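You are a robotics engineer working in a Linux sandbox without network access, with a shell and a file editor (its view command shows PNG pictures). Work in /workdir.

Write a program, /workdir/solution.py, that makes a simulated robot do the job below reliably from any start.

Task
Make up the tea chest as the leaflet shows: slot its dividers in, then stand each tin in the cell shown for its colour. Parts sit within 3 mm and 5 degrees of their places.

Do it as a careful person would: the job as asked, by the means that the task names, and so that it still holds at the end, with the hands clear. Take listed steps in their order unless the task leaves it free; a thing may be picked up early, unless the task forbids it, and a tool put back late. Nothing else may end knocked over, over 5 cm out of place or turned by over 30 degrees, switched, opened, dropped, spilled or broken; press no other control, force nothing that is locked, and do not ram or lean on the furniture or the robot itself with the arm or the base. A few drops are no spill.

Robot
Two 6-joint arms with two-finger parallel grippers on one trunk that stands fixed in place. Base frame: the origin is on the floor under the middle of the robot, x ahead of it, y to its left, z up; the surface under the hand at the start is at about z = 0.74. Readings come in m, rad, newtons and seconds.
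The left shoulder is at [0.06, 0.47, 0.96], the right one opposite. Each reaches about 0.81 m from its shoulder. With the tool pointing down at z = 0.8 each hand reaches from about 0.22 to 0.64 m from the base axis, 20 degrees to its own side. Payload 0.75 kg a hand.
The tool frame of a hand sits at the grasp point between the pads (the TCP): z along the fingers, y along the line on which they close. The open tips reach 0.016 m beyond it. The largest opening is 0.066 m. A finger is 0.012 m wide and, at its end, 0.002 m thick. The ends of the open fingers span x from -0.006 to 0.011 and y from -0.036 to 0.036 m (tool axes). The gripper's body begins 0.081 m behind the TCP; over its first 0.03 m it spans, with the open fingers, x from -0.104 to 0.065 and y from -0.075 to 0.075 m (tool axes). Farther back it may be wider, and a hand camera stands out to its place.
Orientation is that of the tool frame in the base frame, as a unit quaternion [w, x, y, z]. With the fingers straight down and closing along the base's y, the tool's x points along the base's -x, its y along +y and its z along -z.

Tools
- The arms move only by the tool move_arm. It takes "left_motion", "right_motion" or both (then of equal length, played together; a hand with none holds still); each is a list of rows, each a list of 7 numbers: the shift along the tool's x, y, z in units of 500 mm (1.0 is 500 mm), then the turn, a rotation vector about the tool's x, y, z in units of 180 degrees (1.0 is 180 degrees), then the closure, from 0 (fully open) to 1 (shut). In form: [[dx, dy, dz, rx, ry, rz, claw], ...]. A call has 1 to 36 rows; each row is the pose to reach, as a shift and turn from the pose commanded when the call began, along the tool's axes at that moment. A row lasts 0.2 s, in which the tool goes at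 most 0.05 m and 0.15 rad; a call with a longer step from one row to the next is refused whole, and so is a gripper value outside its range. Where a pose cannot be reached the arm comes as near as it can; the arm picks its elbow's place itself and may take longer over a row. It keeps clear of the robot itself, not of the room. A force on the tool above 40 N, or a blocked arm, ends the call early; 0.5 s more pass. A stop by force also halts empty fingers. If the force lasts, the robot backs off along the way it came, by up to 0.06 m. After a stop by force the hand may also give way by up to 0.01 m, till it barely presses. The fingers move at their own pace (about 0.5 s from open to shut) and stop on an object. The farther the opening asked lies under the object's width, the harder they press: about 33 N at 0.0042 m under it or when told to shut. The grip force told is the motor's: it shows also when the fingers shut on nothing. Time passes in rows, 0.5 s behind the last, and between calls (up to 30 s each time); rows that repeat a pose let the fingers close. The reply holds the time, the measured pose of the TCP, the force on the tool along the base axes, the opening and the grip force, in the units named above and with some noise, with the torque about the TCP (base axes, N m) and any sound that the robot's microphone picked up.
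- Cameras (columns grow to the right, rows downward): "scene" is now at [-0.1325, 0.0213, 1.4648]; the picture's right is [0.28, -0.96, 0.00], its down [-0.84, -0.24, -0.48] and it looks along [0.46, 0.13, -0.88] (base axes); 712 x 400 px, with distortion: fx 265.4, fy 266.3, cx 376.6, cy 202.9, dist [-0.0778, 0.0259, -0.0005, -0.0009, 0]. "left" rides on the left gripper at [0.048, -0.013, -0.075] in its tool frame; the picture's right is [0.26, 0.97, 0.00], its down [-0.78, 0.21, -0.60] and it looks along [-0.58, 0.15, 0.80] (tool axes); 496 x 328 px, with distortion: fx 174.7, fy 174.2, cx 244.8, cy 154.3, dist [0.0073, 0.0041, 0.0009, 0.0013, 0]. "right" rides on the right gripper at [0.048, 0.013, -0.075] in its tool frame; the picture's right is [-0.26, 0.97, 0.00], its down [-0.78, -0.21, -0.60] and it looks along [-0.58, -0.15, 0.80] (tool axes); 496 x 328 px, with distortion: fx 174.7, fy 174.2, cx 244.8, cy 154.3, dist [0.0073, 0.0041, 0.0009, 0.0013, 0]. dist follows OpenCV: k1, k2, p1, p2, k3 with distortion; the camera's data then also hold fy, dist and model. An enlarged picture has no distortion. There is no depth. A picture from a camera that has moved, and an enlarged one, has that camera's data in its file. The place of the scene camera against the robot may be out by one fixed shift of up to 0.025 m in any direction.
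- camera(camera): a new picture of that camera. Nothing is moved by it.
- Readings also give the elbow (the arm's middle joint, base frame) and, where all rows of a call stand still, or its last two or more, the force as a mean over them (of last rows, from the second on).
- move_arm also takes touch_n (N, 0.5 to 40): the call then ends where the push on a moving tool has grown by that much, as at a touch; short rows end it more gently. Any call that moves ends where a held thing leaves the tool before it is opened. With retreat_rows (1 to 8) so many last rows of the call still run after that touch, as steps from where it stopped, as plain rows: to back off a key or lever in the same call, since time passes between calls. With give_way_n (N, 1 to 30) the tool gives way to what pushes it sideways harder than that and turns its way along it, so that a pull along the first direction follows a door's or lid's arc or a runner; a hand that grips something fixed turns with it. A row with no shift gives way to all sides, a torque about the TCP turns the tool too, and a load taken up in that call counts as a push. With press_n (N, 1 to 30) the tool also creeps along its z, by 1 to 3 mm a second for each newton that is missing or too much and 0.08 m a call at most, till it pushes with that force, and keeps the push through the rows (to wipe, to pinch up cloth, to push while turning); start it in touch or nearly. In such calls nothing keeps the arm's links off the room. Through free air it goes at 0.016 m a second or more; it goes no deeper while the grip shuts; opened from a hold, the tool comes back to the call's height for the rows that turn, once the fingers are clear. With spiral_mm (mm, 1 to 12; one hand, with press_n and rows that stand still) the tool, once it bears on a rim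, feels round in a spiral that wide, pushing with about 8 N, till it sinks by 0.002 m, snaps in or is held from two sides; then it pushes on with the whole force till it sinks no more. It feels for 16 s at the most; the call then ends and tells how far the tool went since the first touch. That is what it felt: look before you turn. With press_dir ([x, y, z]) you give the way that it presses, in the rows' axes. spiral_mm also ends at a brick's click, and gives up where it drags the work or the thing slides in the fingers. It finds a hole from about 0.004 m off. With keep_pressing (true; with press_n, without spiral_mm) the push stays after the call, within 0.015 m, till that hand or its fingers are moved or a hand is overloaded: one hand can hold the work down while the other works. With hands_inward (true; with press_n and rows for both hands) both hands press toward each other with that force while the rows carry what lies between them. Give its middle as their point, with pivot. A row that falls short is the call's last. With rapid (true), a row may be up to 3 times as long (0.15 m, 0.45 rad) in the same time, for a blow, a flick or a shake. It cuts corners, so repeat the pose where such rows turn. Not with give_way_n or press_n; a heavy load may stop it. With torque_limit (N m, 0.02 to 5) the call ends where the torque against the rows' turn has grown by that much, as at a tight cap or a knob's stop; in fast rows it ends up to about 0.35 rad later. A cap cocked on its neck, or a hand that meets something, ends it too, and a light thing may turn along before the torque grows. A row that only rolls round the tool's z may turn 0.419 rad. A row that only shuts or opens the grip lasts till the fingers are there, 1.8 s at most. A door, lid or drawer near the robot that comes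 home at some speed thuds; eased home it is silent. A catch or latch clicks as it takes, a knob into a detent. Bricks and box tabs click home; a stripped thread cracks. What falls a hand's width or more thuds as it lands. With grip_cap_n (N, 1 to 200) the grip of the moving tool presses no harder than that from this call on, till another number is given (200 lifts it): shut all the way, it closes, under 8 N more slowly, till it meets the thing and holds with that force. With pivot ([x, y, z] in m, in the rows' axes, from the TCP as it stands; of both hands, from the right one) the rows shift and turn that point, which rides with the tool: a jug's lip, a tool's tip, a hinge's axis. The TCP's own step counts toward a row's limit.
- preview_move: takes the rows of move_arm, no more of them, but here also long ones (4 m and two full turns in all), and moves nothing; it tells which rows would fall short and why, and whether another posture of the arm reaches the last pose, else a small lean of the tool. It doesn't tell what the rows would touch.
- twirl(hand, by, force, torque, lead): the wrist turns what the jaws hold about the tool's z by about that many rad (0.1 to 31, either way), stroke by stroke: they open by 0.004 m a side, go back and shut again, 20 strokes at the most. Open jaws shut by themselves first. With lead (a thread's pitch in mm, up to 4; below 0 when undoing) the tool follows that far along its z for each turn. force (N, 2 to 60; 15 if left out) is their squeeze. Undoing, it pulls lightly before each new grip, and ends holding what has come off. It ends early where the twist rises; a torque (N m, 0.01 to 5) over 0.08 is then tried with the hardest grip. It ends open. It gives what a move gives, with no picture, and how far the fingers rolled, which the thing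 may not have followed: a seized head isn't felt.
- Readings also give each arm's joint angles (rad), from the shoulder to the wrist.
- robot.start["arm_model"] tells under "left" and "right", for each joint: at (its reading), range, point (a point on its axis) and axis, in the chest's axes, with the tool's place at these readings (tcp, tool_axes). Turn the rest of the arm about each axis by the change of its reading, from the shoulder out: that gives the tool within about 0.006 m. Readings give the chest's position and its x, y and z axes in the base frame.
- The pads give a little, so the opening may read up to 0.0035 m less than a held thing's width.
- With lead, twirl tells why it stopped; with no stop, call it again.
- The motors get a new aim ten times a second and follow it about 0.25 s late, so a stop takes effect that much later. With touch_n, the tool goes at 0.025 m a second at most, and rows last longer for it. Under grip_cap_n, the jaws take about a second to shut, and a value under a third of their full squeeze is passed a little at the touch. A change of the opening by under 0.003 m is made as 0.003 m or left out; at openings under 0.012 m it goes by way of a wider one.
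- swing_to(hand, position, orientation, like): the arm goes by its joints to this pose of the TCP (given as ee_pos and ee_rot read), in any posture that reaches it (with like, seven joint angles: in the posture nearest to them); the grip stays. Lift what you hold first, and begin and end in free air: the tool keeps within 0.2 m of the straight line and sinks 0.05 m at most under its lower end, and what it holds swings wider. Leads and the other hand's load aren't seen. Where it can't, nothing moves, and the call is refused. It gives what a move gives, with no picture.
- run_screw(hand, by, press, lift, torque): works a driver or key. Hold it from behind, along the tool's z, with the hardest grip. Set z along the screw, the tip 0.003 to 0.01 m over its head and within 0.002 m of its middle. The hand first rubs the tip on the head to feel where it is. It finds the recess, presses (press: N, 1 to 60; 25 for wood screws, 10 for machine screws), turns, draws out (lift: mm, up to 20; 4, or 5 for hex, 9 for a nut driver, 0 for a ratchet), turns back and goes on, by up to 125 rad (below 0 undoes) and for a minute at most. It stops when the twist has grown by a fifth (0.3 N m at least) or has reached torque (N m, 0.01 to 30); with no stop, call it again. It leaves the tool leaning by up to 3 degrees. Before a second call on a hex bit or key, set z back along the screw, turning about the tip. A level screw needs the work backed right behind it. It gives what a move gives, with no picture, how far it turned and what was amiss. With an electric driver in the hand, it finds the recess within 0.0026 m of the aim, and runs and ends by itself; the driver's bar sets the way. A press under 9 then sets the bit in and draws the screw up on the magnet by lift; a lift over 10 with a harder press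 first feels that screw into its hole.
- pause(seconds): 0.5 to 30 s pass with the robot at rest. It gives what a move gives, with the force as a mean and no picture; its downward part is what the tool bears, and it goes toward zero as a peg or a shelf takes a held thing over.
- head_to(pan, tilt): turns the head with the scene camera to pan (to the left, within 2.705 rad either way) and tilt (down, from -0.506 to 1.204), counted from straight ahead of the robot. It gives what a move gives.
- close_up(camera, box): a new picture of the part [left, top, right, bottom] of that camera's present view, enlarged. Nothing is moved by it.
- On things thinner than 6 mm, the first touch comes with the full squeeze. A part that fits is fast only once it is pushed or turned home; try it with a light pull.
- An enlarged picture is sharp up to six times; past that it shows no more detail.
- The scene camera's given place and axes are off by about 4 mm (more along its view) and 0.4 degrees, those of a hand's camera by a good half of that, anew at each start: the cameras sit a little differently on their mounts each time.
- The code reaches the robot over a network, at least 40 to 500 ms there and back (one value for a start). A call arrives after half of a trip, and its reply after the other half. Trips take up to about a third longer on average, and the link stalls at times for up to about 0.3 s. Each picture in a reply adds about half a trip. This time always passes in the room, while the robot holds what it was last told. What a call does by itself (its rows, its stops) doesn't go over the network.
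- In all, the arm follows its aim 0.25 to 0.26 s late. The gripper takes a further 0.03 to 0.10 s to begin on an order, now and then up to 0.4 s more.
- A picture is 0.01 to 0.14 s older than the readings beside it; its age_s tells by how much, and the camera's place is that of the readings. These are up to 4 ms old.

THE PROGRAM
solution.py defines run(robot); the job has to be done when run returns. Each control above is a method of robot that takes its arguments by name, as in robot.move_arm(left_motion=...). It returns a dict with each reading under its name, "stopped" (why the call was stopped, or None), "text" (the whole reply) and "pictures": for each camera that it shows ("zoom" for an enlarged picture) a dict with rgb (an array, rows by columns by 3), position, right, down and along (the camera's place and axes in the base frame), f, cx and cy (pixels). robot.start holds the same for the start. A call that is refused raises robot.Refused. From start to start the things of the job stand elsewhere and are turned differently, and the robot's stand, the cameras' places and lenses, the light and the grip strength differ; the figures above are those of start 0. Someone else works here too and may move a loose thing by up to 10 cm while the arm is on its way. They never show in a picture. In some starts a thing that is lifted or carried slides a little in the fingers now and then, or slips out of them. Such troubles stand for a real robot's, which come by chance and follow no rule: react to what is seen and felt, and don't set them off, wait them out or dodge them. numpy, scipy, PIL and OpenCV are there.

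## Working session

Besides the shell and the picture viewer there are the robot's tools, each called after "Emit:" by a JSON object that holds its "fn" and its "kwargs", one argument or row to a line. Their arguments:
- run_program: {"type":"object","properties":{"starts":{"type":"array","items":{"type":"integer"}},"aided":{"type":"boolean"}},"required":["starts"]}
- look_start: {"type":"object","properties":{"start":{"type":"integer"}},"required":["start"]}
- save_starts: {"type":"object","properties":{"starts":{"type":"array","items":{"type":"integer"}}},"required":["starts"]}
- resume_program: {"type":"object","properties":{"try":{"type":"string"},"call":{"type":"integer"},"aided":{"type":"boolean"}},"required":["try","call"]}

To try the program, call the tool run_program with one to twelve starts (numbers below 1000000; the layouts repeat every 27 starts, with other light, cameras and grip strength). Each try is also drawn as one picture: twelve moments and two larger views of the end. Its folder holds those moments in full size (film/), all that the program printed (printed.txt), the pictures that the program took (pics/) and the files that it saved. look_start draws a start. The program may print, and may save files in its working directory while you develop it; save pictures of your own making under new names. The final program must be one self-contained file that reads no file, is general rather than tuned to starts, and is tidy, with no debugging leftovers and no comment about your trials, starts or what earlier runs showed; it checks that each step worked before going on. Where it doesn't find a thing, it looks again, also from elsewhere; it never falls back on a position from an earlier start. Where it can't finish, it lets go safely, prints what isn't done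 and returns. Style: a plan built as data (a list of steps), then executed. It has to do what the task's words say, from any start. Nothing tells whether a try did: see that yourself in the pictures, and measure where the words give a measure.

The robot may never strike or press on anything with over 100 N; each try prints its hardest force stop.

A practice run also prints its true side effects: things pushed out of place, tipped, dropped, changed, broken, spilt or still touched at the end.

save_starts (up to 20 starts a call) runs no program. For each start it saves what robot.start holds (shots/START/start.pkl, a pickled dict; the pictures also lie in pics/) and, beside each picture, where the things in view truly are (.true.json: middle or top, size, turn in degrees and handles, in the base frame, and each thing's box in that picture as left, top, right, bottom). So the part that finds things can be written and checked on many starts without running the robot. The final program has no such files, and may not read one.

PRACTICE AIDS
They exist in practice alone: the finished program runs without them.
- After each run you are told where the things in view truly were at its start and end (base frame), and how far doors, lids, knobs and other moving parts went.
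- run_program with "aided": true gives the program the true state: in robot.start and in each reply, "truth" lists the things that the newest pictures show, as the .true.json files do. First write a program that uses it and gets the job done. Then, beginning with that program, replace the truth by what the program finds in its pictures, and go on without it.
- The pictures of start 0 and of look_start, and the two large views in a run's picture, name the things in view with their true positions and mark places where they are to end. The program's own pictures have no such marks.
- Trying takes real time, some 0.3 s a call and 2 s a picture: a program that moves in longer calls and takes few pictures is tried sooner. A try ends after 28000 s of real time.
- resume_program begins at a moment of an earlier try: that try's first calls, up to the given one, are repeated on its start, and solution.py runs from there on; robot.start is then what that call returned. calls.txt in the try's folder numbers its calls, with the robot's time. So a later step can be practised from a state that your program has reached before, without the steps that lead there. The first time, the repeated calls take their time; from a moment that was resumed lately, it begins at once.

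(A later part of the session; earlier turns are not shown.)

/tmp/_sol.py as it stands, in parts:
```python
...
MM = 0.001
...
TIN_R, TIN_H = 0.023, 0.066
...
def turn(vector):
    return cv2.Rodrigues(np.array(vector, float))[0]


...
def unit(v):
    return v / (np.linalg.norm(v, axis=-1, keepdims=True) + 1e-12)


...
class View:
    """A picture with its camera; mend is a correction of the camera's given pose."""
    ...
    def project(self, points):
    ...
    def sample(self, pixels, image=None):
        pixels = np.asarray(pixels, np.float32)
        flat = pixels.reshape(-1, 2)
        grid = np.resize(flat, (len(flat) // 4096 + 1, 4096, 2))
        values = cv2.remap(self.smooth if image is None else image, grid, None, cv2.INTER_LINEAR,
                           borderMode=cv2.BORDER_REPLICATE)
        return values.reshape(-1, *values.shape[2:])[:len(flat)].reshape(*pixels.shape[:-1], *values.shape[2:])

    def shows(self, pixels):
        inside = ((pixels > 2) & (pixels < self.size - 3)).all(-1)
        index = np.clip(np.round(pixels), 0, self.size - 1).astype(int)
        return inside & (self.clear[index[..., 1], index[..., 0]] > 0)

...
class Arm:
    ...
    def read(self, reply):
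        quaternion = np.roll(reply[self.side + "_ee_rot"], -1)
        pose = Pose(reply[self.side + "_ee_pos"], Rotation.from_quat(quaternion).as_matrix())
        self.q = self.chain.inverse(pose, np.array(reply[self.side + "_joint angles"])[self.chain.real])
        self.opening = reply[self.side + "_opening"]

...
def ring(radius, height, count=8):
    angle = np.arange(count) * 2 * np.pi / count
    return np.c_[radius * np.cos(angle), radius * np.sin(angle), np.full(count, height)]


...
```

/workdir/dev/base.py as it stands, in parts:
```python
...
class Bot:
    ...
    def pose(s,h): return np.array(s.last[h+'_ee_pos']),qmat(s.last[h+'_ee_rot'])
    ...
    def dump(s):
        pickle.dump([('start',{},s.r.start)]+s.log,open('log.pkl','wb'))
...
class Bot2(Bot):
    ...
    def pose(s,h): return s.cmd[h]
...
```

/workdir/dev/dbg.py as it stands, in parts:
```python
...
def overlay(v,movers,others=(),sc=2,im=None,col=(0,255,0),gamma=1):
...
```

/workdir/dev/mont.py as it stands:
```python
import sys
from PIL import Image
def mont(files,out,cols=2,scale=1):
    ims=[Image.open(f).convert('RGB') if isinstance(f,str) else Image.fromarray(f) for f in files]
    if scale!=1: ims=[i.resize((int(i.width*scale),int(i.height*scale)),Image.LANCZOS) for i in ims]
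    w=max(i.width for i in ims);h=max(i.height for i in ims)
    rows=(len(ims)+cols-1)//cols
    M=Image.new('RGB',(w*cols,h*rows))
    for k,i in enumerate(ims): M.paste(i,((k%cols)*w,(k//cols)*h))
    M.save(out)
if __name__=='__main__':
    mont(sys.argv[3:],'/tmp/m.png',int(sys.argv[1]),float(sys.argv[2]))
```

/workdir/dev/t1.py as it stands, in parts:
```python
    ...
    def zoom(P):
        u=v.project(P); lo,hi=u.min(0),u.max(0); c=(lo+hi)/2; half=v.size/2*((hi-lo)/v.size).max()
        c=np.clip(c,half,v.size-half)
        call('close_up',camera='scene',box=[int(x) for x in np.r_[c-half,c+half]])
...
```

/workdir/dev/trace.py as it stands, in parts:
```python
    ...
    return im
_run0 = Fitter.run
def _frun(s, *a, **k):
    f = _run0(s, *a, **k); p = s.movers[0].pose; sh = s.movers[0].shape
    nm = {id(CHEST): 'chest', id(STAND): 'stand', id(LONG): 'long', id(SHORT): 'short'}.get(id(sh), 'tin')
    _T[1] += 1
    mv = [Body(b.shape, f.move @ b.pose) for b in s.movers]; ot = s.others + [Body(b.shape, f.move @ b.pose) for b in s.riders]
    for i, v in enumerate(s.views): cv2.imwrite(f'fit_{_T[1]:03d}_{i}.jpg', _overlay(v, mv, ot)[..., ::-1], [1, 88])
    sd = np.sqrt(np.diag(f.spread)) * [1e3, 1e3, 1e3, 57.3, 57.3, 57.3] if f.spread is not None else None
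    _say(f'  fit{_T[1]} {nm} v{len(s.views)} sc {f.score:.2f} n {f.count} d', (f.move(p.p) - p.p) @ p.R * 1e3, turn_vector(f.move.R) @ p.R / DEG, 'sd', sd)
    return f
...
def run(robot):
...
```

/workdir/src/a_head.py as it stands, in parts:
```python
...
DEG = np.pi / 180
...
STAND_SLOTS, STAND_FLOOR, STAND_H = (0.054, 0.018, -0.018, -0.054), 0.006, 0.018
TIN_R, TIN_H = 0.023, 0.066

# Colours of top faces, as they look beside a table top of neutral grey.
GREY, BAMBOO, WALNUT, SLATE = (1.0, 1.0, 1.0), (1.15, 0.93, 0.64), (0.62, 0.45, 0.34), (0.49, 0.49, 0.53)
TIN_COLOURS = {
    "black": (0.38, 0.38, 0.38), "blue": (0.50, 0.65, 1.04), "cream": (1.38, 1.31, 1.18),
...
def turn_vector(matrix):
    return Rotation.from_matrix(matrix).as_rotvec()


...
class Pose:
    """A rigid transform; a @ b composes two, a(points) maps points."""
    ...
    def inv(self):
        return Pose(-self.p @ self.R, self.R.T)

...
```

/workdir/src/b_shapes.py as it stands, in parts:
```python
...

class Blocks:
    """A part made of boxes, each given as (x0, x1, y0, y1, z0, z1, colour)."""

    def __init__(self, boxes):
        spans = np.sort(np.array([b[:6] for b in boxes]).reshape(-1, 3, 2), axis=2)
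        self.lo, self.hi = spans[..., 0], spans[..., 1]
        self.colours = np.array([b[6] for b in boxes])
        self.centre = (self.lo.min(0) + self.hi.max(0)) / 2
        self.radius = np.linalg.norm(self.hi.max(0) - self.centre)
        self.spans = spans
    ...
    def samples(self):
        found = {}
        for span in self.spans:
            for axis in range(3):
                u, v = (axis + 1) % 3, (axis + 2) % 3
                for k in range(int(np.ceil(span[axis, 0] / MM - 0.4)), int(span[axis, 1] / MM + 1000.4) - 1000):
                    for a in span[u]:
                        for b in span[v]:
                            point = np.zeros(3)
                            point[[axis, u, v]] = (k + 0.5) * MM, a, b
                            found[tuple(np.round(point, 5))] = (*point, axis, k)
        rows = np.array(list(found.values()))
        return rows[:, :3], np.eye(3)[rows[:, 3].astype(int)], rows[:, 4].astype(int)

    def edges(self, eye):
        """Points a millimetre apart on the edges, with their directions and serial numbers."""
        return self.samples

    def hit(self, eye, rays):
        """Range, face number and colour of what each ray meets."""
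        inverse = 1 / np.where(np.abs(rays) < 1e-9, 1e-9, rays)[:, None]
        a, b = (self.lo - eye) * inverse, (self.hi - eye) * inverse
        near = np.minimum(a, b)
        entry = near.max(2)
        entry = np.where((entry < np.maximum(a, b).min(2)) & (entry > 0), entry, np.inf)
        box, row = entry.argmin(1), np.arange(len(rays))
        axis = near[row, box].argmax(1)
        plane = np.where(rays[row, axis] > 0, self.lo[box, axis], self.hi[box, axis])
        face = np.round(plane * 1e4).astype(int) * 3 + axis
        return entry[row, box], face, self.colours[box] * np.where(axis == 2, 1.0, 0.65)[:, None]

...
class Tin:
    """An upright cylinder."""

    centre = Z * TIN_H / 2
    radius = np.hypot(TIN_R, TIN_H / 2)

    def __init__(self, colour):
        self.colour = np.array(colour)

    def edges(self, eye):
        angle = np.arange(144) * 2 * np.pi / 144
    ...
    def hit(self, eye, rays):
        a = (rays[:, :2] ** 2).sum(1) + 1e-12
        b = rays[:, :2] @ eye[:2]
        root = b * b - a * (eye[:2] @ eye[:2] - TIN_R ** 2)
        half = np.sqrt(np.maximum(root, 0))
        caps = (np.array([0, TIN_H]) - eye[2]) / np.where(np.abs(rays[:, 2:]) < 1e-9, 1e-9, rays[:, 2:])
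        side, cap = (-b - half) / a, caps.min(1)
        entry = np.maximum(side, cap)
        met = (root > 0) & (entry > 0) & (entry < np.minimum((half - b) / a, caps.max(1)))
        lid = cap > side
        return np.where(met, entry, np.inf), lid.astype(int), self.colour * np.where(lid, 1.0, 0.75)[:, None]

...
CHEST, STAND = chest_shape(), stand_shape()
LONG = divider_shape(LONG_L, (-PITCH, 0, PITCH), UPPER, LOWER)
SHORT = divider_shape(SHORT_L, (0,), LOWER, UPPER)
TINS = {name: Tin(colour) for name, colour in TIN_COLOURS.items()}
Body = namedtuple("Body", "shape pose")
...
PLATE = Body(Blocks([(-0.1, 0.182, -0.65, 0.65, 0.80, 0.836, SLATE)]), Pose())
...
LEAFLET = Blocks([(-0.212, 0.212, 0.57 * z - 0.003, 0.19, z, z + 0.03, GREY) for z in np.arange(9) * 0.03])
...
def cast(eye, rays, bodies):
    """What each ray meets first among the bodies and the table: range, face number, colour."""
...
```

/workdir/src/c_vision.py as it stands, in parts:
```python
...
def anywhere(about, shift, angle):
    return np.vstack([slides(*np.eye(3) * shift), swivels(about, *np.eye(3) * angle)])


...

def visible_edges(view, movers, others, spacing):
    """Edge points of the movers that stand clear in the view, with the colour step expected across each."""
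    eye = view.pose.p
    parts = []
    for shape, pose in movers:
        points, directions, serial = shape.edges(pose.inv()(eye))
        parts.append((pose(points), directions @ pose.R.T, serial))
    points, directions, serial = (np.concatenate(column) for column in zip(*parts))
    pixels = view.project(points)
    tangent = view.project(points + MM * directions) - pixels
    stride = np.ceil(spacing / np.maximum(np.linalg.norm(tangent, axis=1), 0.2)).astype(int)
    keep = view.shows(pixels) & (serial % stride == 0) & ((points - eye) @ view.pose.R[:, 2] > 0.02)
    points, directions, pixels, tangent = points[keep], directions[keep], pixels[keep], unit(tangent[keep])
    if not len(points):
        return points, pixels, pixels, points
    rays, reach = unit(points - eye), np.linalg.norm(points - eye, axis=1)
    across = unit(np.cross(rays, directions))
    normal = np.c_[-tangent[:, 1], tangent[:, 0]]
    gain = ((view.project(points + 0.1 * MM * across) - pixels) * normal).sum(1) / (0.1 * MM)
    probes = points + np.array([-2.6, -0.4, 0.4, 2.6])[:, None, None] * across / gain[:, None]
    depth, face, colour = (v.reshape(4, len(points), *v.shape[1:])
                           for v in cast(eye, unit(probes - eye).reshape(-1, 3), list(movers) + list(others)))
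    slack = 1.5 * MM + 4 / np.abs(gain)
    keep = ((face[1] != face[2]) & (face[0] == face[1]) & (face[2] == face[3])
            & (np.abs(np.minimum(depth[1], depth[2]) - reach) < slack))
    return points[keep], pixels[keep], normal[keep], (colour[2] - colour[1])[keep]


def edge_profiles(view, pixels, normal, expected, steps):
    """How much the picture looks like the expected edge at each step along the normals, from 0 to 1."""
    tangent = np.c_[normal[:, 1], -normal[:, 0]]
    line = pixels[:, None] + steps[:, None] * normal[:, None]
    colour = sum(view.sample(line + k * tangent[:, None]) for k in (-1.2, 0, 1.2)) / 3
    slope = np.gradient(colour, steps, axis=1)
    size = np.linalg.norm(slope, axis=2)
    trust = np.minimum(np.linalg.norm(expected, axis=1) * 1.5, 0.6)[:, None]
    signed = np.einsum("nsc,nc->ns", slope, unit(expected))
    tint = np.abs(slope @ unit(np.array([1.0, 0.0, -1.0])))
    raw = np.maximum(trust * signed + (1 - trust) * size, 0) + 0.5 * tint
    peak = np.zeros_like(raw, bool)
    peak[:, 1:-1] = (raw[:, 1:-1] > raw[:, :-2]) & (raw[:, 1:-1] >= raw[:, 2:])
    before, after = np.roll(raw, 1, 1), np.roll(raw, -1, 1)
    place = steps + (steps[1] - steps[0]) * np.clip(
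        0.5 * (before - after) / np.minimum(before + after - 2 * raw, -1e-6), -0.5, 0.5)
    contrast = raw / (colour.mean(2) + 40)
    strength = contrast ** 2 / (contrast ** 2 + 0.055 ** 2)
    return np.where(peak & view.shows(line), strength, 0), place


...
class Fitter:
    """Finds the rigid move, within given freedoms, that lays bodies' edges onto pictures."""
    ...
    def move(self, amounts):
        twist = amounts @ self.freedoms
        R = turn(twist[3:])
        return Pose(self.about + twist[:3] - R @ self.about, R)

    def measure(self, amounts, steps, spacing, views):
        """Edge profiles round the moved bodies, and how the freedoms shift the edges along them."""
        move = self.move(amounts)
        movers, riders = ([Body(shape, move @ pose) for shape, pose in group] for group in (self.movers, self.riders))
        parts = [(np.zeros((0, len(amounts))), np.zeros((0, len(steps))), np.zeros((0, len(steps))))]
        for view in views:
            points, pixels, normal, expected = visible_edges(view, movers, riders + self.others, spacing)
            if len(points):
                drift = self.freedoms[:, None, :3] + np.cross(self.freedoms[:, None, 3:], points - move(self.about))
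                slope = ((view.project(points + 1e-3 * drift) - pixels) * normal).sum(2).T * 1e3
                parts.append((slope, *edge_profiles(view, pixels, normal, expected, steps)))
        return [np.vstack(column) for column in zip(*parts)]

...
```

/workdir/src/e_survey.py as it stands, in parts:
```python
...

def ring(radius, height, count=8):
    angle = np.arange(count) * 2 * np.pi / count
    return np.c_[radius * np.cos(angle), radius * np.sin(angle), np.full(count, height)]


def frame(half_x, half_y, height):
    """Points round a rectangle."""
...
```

View /tmp/z.png

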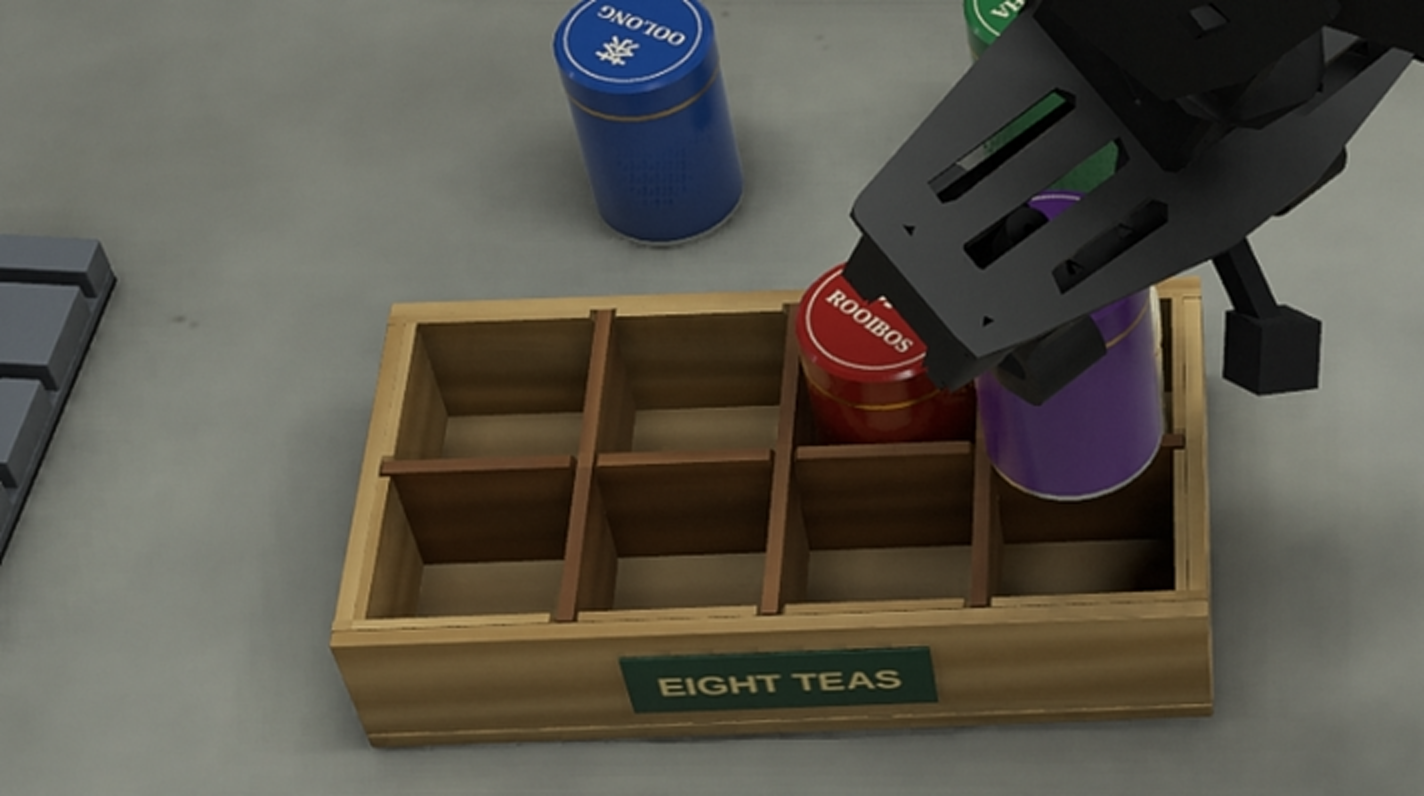

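```bash
cd /workdir && cat > /tmp/ring.py <<'E'
import sys; sys.path.insert(0,'dev')
from dbg import *
def load(p):
    j=json.load(open(p+'.json')); j['rgb']=cv2.imread(p+'.png')[...,::-1].copy(); return View(j)
v=load('runs/019_start2/pics/259_zoom'); v.smooth=v.rgb.astype(np.float32)
def backp(u,z):
    d=v.pose.R@np.r_[(np.array(u)-v.c)/v.f,1]; return v.pose.p+d*(z-v.pose.p[2])/d[2]
from scipy.optimize import minimize
# blue tin: fit ring
p0=backp((634/2,38/2),.806)
def sc(x):
    P=np.r_[x[:2]*MM,0]+p0+ring(x[2]*MM,0,90); u=v.project(P); ok=v.shows(u); return -v.sample(u)[ok,0].mean()
best=min((minimize(sc,[a,b,20.],method='Nelder-Mead',options=dict(initial_simplex=np.array([a,b,20.])+np.vstack([np.zeros(3),np.eye(3)*.7]))) for a in(-1,0,1) for b in(-1,0,1)),key=lambda r:r.fun)
print(best.x); c=p0+np.r_[best.x[:2]*MM,0]
e=unit((v.pose.p-c)*[1,1,0]); s=np.cross(Z,e)
for h in np.arange(0,18,1.): print('h',h,np.mean([v.sample(v.project(c+turn(Z*a)@e*TIN_R-Z*h*MM)) for a in np.linspace(-.4,.4,9)],0).round(0))
for h in np.arange(61,70,.7): print('h',h,np.mean([v.sample(v.project(c+turn(Z*a)@e*TIN_R-Z*h*MM)) for a in np.linspace(-.4,.4,9)],0).round(0))
for h in (8,30,50):
  print(h,[[int(v.sample(v.project(c+s*k*r*MM-Z*h*MM))[0]) for r in np.arange(21,25,.5)] for k in(-1,1)])
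E
python /tmp/ring.py; ls runs/019_start2/pics/*zoom.png | head -5 | tr '\n' ' '; python - <<'E'
import cv2,glob
f=sorted(glob.glob('/workdir/runs/019_start2/pics/*zoom.png'))[3]
im=cv2.imread(f); cv2.imwrite('/tmp/z.png',cv2.resize(im,None,fx=2,fy=2,interpolation=cv2.INTER_CUBIC))
E
```

```text
[ 2.21  0.99 19.77]
h 0.0 [ 34.  65. 126.]
h 1.0 [ 39.  68. 124.]
h 2.0 [ 33.  58. 106.]
h 3.0 [22. 41. 81.]
h 4.0 [25. 43. 78.]
h 5.0 [26. 43. 78.]
h 6.0 [26. 43. 78.]
h 7.0 [26. 43. 78.]
h 8.0 [27. 44. 78.]
h 9.0 [28. 44. 78.]
h 10.0 [29. 44. 76.]
h 11.0 [37. 44. 62.]
h 12.0 [72. 68. 63.]
h 13.0 [70. 67. 64.]
h 14.0 [38. 45. 64.]
h 15.0 [31. 46. 77.]
h 16.0 [31. 46. 79.]
h 17.0 [31. 46. 79.]
h 61.0 [29. 38. 59.]
h 61.7 [28. 38. 58.]
h 62.400000000000006 [28. 37. 57.]
h 63.10000000000001 [25. 33. 51.]
h 63.80000000000001 [25. 32. 46.]
h 64.50000000000001 [42. 48. 56.]
h 65.20000000000002 [73. 77. 78.]
h 65.90000000000002 [77. 80. 77.]
h 66.60000000000002 [70. 72. 67.]
h 67.30000000000003 [67. 69. 63.]
h 68.00000000000003 [75. 77. 71.]
h 68.70000000000003 [87. 89. 83.]
h 69.40000000000003 [96. 98. 91.]
8 [[32, 33, 36, 49, 74, 100, 116, 116], [37, 46, 48, 60, 81, 103, 120, 123]]
30 [[53, 57, 65, 75, 94, 102, 104, 104], [55, 61, 68, 78, 96, 110, 116, 117]]
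50 [[50, 54, 59, 69, 75, 75, 75, 76], [55, 59, 64, 70, 80, 87, 89, 90]]
runs/019_start2/pics/006_zoom.png runs/019_start2/pics/034_zoom.png runs/019_start2/pics/035_zoom.png runs/019_start2/pics/036_zoom.png runs/019_start2/pics/053_zoom.png 
```

View /tmp/z.png

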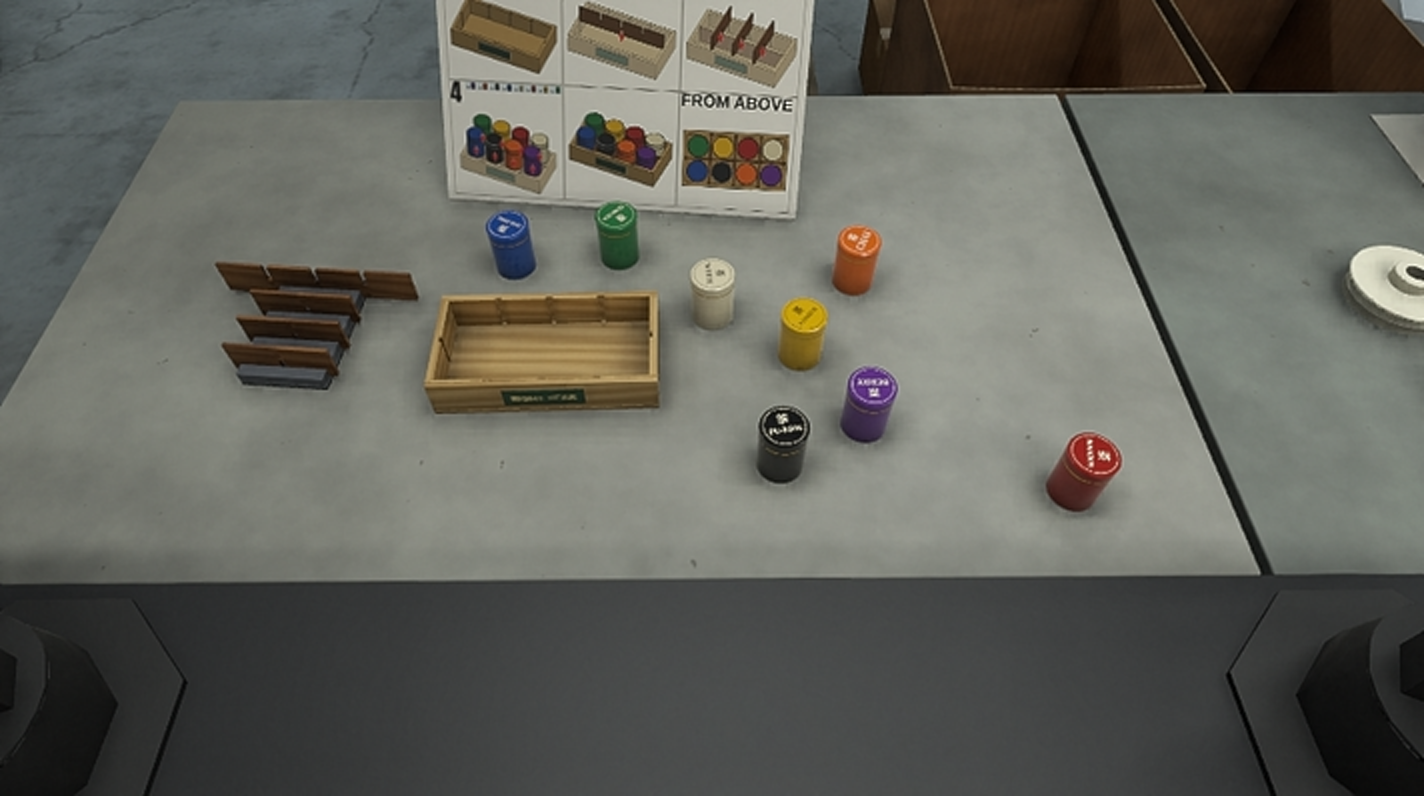

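```bash
cd /workdir && python - <<'E'
import re
def sub(f,a,b,n=1):
    s=open(f).read(); assert s.count(a)>=1,(f,a); open(f,'w').write(s.replace(a,b) if n==0 else s.replace(a,b,n))
sub('src/a_head.py','TIN_R, TIN_H = 0.023, 0.066\n','TIN_R, TIN_H, TIN_SEAM, TIN_BAND, LID_RING = 0.023, 0.066, 0.0012, 0.0535, 0.0198\n')
sub('src/a_head.py','TIN_COLOURS = {','GOLD, LIGHT_INK, DARK_INK = (1.2, 0.95, 0.5), (1.5, 1.5, 1.5), (0.4, 0.35, 0.3)\nTIN_COLOURS = {')
sub('src/b_shapes.py','''        return rows[:, :3], np.eye(3)[rows[:, 3].astype(int)], rows[:, 4].astype(int)
''','''        return Outline(rows[:, :3], np.eye(3)[rows[:, 3].astype(int)], rows[:, 4].astype(int),
                       np.zeros((len(rows), 3)), np.zeros(len(rows)))
''')
sub('src/b_shapes.py','''        """Points a millimetre apart on the edges, with their directions and serial numbers."""
''','')
sub('src/b_shapes.py','''class Blocks:
''','''# Points a millimetre apart on a shape's edges and printed lines. Ink is a line's colour (zero for an edge);
# bulge tells how far a curved surface may stand out before its outline.
Outline = namedtuple("Outline", "points directions serial ink bulge")


def ring(radius, height, count=8):
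    angle = np.arange(count) * 2 * np.pi / count
    return np.c_[radius * np.cos(angle), radius * np.sin(angle), np.full(count, height)]


class Blocks:
''')
sub('src/e_survey.py','''def ring(radius, height, count=8):
    angle = np.arange(count) * 2 * np.pi / count
    return np.c_[radius * np.cos(angle), radius * np.sin(angle), np.full(count, height)]


''','')
s=open('src/b_shapes.py').read()
a=s.index('    def edges(self, eye):\n        angle'); b=s.index('    def hit(self, eye, rays):\n        a = (rays')
s=s[:a]+'''    def edges(self, eye):
        circle, plain = ring(1, 0, 144), (0, 0, 0)
        facing = circle @ eye - TIN_R
        curves = [(circle[facing < 0] if eye[2] > TIN_H else circle, TIN_R - 0.4 * MM, TIN_H, plain),
                  (circle, TIN_R, TIN_SEAM, plain), (circle, LID_RING, TIN_H, self.ink),
                  (circle[facing > 0.4 * facing.max()], TIN_R, TIN_BAND, GOLD)]
        rows = [np.c_[arc * radius + Z * height, np.cross(Z, arc), np.tile([*ink, 0.002], (len(arc), 1))]
                for arc, radius, height, ink in curves]
        spread = np.arccos(min(1.0, TIN_R / (np.hypot(eye[0], eye[1]) + 1e-9)))
        for side in np.arctan2(eye[1], eye[0]) + np.array([-spread, spread]):
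            rows.append([(TIN_R * np.cos(side), TIN_R * np.sin(side), k * MM, *Z, *plain, 0.012) for k in range(3, 64)])
        rows = np.vstack(rows)
        return Outline(rows[:, :3], rows[:, 3:6], np.arange(len(rows)), rows[:, 6:9], rows[:, 9])

'''+s[b:]
s=s.replace('''        self.colour = np.array(colour)
''','''        self.colour = np.array(colour)
        self.ink = DARK_INK if colour[1] > 1 else LIGHT_INK
''').replace('caps = (np.array([0, TIN_H]) - eye[2])','caps = (np.array([TIN_SEAM, TIN_H]) - eye[2])').replace('"""An upright cylinder."""','"""A cylinder with a ring printed on its lid and a gold band round it."""')
open('src/b_shapes.py','w').write(s)
s=open('src/c_vision.py').read()
a=s.index('def visible_edges'); b=s.index('    tint = np.abs')
s=s[:a]+'''def visible_edges(view, movers, others, spacing):
    """Points of the movers' edges and lines that stand clear in the view, with the colour step expected at each."""
    eye, parts = view.pose.p, []
    for shape, pose in movers:
        outline = shape.edges(pose.inv()(eye))
        parts.append(outline._replace(points=pose(outline.points), directions=outline.directions @ pose.R.T))
    points, directions, serial, ink, bulge = (np.concatenate(column) for column in zip(*parts))
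    pixels = view.project(points)
    tangent = view.project(points + MM * directions) - pixels
    stride = np.ceil(spacing / np.maximum(np.linalg.norm(tangent, axis=1), 0.2)).astype(int)
    keep = view.shows(pixels) & (serial % stride == 0) & ((points - eye) @ view.pose.R[:, 2] > 0.02)
    points, directions, pixels, tangent, ink, bulge = (v[keep] for v in (points, directions, pixels, tangent, ink, bulge))
    printed = ink.any(1)
    if not len(points):
        return points, pixels, pixels, ink, printed
    rays, reach = unit(points - eye), np.linalg.norm(points - eye, axis=1)
    across = unit(np.cross(rays, directions))
    normal = unit(np.c_[-tangent[:, 1], tangent[:, 0]])
    gain = ((view.project(points + 0.1 * MM * across) - pixels) * normal).sum(1) / (0.1 * MM)
    probes = points + np.array([-2.6, -0.4, 0.4, 2.6])[:, None, None] * across / gain[:, None]
    depth, face, colour = (v.reshape(4, len(points), *v.shape[1:])
                           for v in cast(eye, unit(probes - eye).reshape(-1, 3), list(movers) + list(others)))
    keep = np.where(printed, face[1] == face[2], (face[1] != face[2]) & (face[0] == face[1]) & (face[2] == face[3]))
    keep &= np.abs(np.minimum(depth[1], depth[2]) - reach) < 1.5 * MM + 4 / np.abs(gain) + bulge
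    expected = np.where(printed[:, None], ink, colour[2]) - colour[1]
    return points[keep], pixels[keep], normal[keep], expected[keep], printed[keep]


def edge_profiles(view, pixels, normal, expected, printed, steps):
    """How much the picture looks like the expected edge or line at each step along the normals, from 0 to 1."""
    tangent = np.c_[normal[:, 1], -normal[:, 0]]
    line = pixels[:, None] + steps[:, None] * normal[:, None]
    colour = sum(view.sample(line + k * tangent[:, None]) for k in (-1.2, 0, 1.2)) / 3
    slope = np.gradient(colour, steps, axis=1)
    size = np.linalg.norm(slope, axis=2)
    trust = np.minimum(np.linalg.norm(expected, axis=1) * 1.5, 0.6)[:, None]
    signed = np.einsum("nsc,nc->ns", slope, unit(expected))
'''+s[b:]
s=s.replace('''    peak = np.zeros_like(raw, bool)
''','''    shown, apart = np.einsum("nsc,nc->ns", colour, unit(expected)), int(round(2 / (steps[1] - steps[0])))
    ridge = shown - np.maximum(np.roll(shown, apart, 1), np.roll(shown, -apart, 1))
    ridge[:, :apart] = ridge[:, -apart:] = 0
    raw = np.where(printed[:, None], 0.7 * np.maximum(ridge, 0), raw)
    peak = np.zeros_like(raw, bool)
''')
s=s.replace('''            points, pixels, normal, expected = visible_edges(''','''            points, pixels, normal, *expected = visible_edges(''').replace('edge_profiles(view, pixels, normal, expected, steps)))','edge_profiles(view, pixels, normal, *expected, steps)))')
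open('src/c_vision.py','w').write(s)

# trace: save fit inputs
s=open('dev/trace.py').read()
s=s.replace('''    sd = np.sqrt(np.diag(f.spread))''','''    _nm = lambda bs: [(_NAMES[id(b.shape)], b.pose.p, b.pose.R) for b in bs]
    _pk.dump(dict(views=[dict(png=cv2.imencode('.png', v.rgb)[1], clear=cv2.imencode('.png', v.clear)[1], p=v.pose.p, R=v.pose.R, f=v.f, c=v.c, dist=v.dist) for v in s.views],
                  movers=_nm(s.movers), others=_nm(s.others), riders=_nm(s.riders), freedoms=s.freedoms, k=k), open(f'fit_{_T[1]:03d}.pkl', 'wb'))
    sd = np.sqrt(np.diag(f.spread))''').replace('_run0 = Fitter.run','''_NAMES = {id(v): k for k, v in dict(TINS, chest=CHEST, stand=STAND, long=LONG, short=SHORT, plate=PLATE.shape, leaflet=LEAFLET).items()}
_run0 = Fitter.run''').replace("nm = {id(CHEST): 'chest', id(STAND): 'stand', id(LONG): 'long', id(SHORT): 'short'}.get(id(sh), 'tin')","nm = _NAMES[id(sh)]")
open('dev/trace.py','w').write(s)
open('dev/dbg.py','a').write('''
BYNAME=dict(TINS, chest=CHEST, stand=STAND, long=LONG, short=SHORT, plate=PLATE.shape, leaflet=LEAFLET)
def load_fit(run,k):
    d=pickle.load(open(f'/workdir/runs/{run}/fit_{k:03d}.pkl','rb')); vs=[]
    for v in d['views']:
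        w=View(dict(rgb=cv2.imdecode(v['png'],-1),position=v['p'],right=v['R'][:,0],down=v['R'][:,1],along=v['R'][:,2],f=v['f'][0],fy=v['f'][1],cx=v['c'][0],cy=v['c'][1],dist=v['dist'])); w.clear=cv2.imdecode(v['clear'],-1); vs.append(w)
    B=lambda L:[Body(BYNAME[n],Pose(p,R)) for n,p,R in L]
    f=Fitter(vs,B(d['movers']),d['freedoms'],B(d['others']),B(d['riders'])); f.freedoms=d['freedoms']; f.k=d['k']; return f
def load_pic(p):
    j=json.load(open(p+'.json')); j['rgb']=cv2.imread(p+'.png')[...,::-1].copy(); return View(j)
''')
E
cat > /tmp/t.py <<'E'
import sys; sys.path.insert(0,'dev')
from dbg import *
v=load_pic('runs/019_start2/pics/259_zoom')
def backp(u,z):
    d=v.pose.R@np.r_[(np.array(u)-v.c)/v.f,1]; return v.pose.p+d*(z-v.pose.p[2])/d[2]
p=backp((634/2,38/2),.806)-Z*TIN_H; b=Body(TINS['blue'],Pose(p))
f=Fitter([v],[b],anywhere(p,.003,.02)).run(); print(f.score,f.count,(f.move(p)-p)*1e3,turn_vector(f.move.R)/DEG)
cv2.imwrite('/tmp/a.png',overlay(v,[Body(b.shape,f.move@b.pose)],sc=3)[:400,750:1200,::-1])
E
python /tmp/t.py
```

```text
0.8491833834769398 126 [ 2.85  0.83 -0.4 ] [-0.24 -0.18  0.  ]
```

View /tmp/a.png

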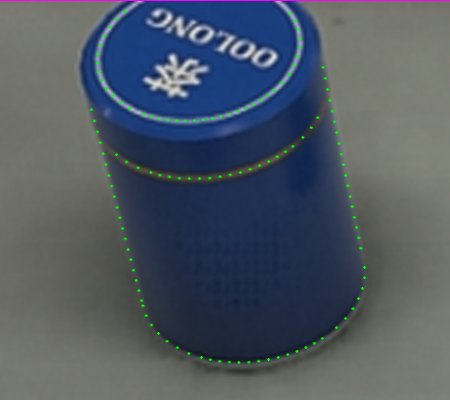

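```bash
cd /workdir && python - <<'E'
def sub(f,a,b,n=1):
    s=open(f).read(); assert s.count(a)>=1,(f,a); open(f,'w').write(s.replace(a,b,n))
sub('src/b_shapes.py','(circle[facing < 0] if eye[2] > TIN_H else circle, TIN_R - 0.4 * MM, TIN_H, plain)','(circle[facing < 0] if eye[2] > TIN_H else circle, TIN_R, TIN_BRIM, plain)')
sub('src/b_shapes.py','np.array([TIN_SEAM, TIN_H])','np.array([TIN_SEAM, TIN_BRIM])')
sub('src/a_head.py','TIN_R, TIN_H, TIN_SEAM, TIN_BAND, LID_RING = 0.023, 0.066, 0.0012, 0.0535, 0.0198\n','TIN_R, LID_RING = 0.023, 0.0198\nTIN_SEAM, TIN_BAND, TIN_BRIM, TIN_H = 0.0012, 0.0535, 0.0653, 0.066\n')
E
(python dev/pl.py 0 1 2 3 4 5 6 7 > /tmp/p1 &  python dev/pl.py 8 9 10 11 12 13 14 15 16 > /tmp/p2; wait); cat /tmp/p1 /tmp/p2 | cut -c1-260
```

```text
0 H [40.7  3.3  2.8  2.4  5.2  2.9  1.3  0.4  3.4  3.   1.7  0.6]
    0:XXX 1:l29(4.6) 2:l20(3.7) 3:l20(3.2) gre:r37(6.3) blu:r0(7.3)l29(4.7) bla:r29(4.3) yel:r29(4.3) ora:r20(2.4) red:r20(2.4) pur:r10(1.4) cre:r20(2.0) 14s
1 H [0.3 9.4 0.8 0.  0.  0.1 0.2 0.  0.3 0.5 0.3 0. ]
    0:l10(0.9) 1:XXX 2:l0(1.8) 3:l0(0.9) bla:r10(1.6) ora:r20(2.1) blu:l29(3.6) red:r10(1.2) yel:r10(1.1) gre:r10(1.1) cre:r20(2.2) pur:r0(4.4)l10(1.7) 10s
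2 H [0.  0.  0.  0.3 0.  0.2 0.4 1.2 0.  0.  0.1 0.4]
    0:l0(1.0) 1:l0(1.0) 2:l0(1.1) 3:l10(1.4) cre:l29(4.7) red:r0(3.9)l10(1.3) pur:r29(4.5) yel:r10(4.1)l10(1.1) ora:r20(5.0)l10(1.2) gre:l29(4.8) blu:l20(2.3) bla:l10(4.1) 19s
3 H [0.  0.  0.  0.  0.2 0.  0.  0.  0.5 0.1 0.  0. ]
    0:l0(0.8) 1:l0(1.1) 2:l0(1.0) 3:l0(1.0) blu:l20(3.4) gre:l10(1.5) bla:r20(2.6) yel:r10(3.6) red:r29(3.9) cre:l29(5.4) ora:r0(4.8)l10(2.4) pur:r20(5.5)l0(1.3) 15s
4 H [0.9 0.2 0.5 1.3 0.  0.3 0.7 1.3 0.  0.3 0.7 1.3]
    0:l10(1.8) 1:l0(1.2) 2:l10(1.4) 3:l10(2.2) cre:r20(3.4) pur:r20(2.9) red:l29(4.6) ora:r10(1.5) yel:r20(3.2) bla:l10(2.7) gre:l0(0.8) blu:r29(4.8) 2s
5 H [0.1 0.  0.  0.3 0.  0.  0.1 0.4 0.1 0.3 0.6 1.2]
    0:l0(0.9) 1:l0(0.8) 2:l0(0.9) 3:l10(1.1) pur:r0(4.6)l20(2.1) ora:r29(4.8) cre:l20(2.9) bla:r20(3.2) red:l29(5.4) blu:r20(2.1) gre:l0(1.0) yel:r10(4.7)l0(1.6) 11s
6 H [2.9 1.9 1.3 0.8 1.2 1.4 1.  0.6 1.5 2.8 2.1 1.6]
    0:l20(4.0) 1:l20(2.9) 2:l10(2.1) 3:l10(1.4) bla:l29(3.7) ora:r0(5.7)l20(3.3) pur:r10(5.4)l20(2.7) blu:r20(2.4) yel:r20(3.7) gre:r29(3.5) red:r0(4.6)l10(1.9) cre:r0(4.2)l10(1.5) 22s
7 H [1.6 6.3 2.3 0.7 0.3 1.  1.  0.3 1.1 1.8 1.5 0.7]
    0:l20(2.6) 1:XXX 2:l10(3.4) 3:l10(1.7) bla:r37(6.0) ora:r20(4.2) blu:r20(2.7) yel:r10(1.8) red:r10(4.1) pur:r0(4.2)l10(1.5) gre:r10(1.2) cre:r29(5.3) 8s
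8 H [0.2 0.3 0.1 0.  0.  0.1 0.  0.  0.  0.4 0.4 0.3]
    0:l0(1.1) 1:l10(1.2) 2:l0(1.0) 3:l0(0.9) bla:r10(1.1) ora:r20(2.2) pur:r20(3.9) yel:r0(2.1) gre:r20(2.3) red:r10(4.1) cre:r0(5.5)l10(1.5) blu:l29(4.9) 8s
9 H [0. 0. 0. 0. 0. 0. 0. 0. 0. 0. 0. 0.]
    0:l0(0.6) 1:l0(1.0) 2:l0(1.0) 3:l0(1.0) cre:l20(1.9) pur:r20(2.0) gre:r0(3.6)l0(0.9) yel:r10(4.0)l0(0.9) red:l20(3.6) blu:r37(6.7) bla:r29(5.1) ora:r29(4.6) 14s
10 H [0.  0.  0.  0.2 0.  0.1 0.3 0.9 0.  0.  0.  0.3]
    0:l0(0.9) 1:l0(1.0) 2:l0(1.0) 3:l0(1.2) cre:l10(1.9) red:r29(3.8) pur:r20(2.1) yel:r0(3.7)l0(1.1) ora:r29(4.6) gre:r29(6.7)l0(0.8) blu:l20(3.6) bla:r0(4.3)l0(1.6) 18s
11 H [ 2.   1.3  3.7 21.2  1.   1.7  1.1  0.4  0.4  1.   0.3  0. ]
    0:l20(2.8) 1:l10(2.2) 2:l20(4.3) 3:XXX yel:r29(5.4) red:r20(1.9) gre:r29(4.5) bla:r10(1.8) blu:l29(3.7) cre:r10(1.2) ora:r10(1.1) pur:r10(1.1) 3s
12 H [0.8 0.4 0.3 0.2 0.5 0.3 0.2 0.1 1.5 1.2 0.9 0.8]
    0:l0(1.8) 1:l10(1.4) 2:l10(1.2) 3:l0(1.1) blu:r20(3.5) bla:l10(2.4) ora:r10(5.9)l20(2.3) pur:r0(4.7)l20(2.3) gre:r20(3.9) yel:r10(4.4)l10(1.4) red:l10(1.2) cre:l10(3.1) 18s
13 H [2.8 0.9 1.5 2.6 0.5 1.1 1.6 2.7 0.5 1.3 2.5 4.1]
    0:l20(4.1) 1:l10(1.9) 2:l20(2.8) 3:l20(3.9) pur:r29(5.2) cre:r0(6.0)l29(3.5) ora:r20(3.4) red:r29(5.9) bla:r20(2.1) yel:r29(4.5) gre:r20(2.1) blu:r10(1.4) 11s
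14 H [ 1.3  0.7  2.6 17.8  0.4  0.2  0.   0.   0.2  0.   0.   0. ]
    0:l20(2.1) 1:l10(1.6) 2:l10(3.3) 3:r20(3.7) gre:l20(2.3) blu:r10(1.6) yel:r0(1.0) red:r20(2.8) cre:r0(0.7) bla:r10(1.4) ora:r10(1.1) pur:r10(1.2) 3s
15 H [0.  0.  0.  0.  0.  0.  0.1 0.4 0.  0.  0.  0. ]
    0:l0(0.8) 1:l0(0.9) 2:l0(0.9) 3:l0(0.9) cre:l20(2.0) red:l37(6.3) pur:r20(3.2) gre:r0(3.6)l0(0.9) yel:r0(3.6)l0(1.0) blu:r10(3.6)l0(0.9) bla:r20(6.2)l0(1.3) ora:r20(5.3)l0(1.4) 27s
16 H [0.  0.  0.  0.6 0.  0.1 0.5 0.3 0.  0.  0.3 0.1]
    0:l0(0.9) 1:l0(1.1) 2:l0(1.1) 3:l10(1.8) red:r29(4.4) cre:r10(1.1) ora:r10(1.5) pur:r10(1.1) yel:r20(3.2) gre:r29(5.1) blu:r37(6.1) bla:l10(2.3) 5s
```

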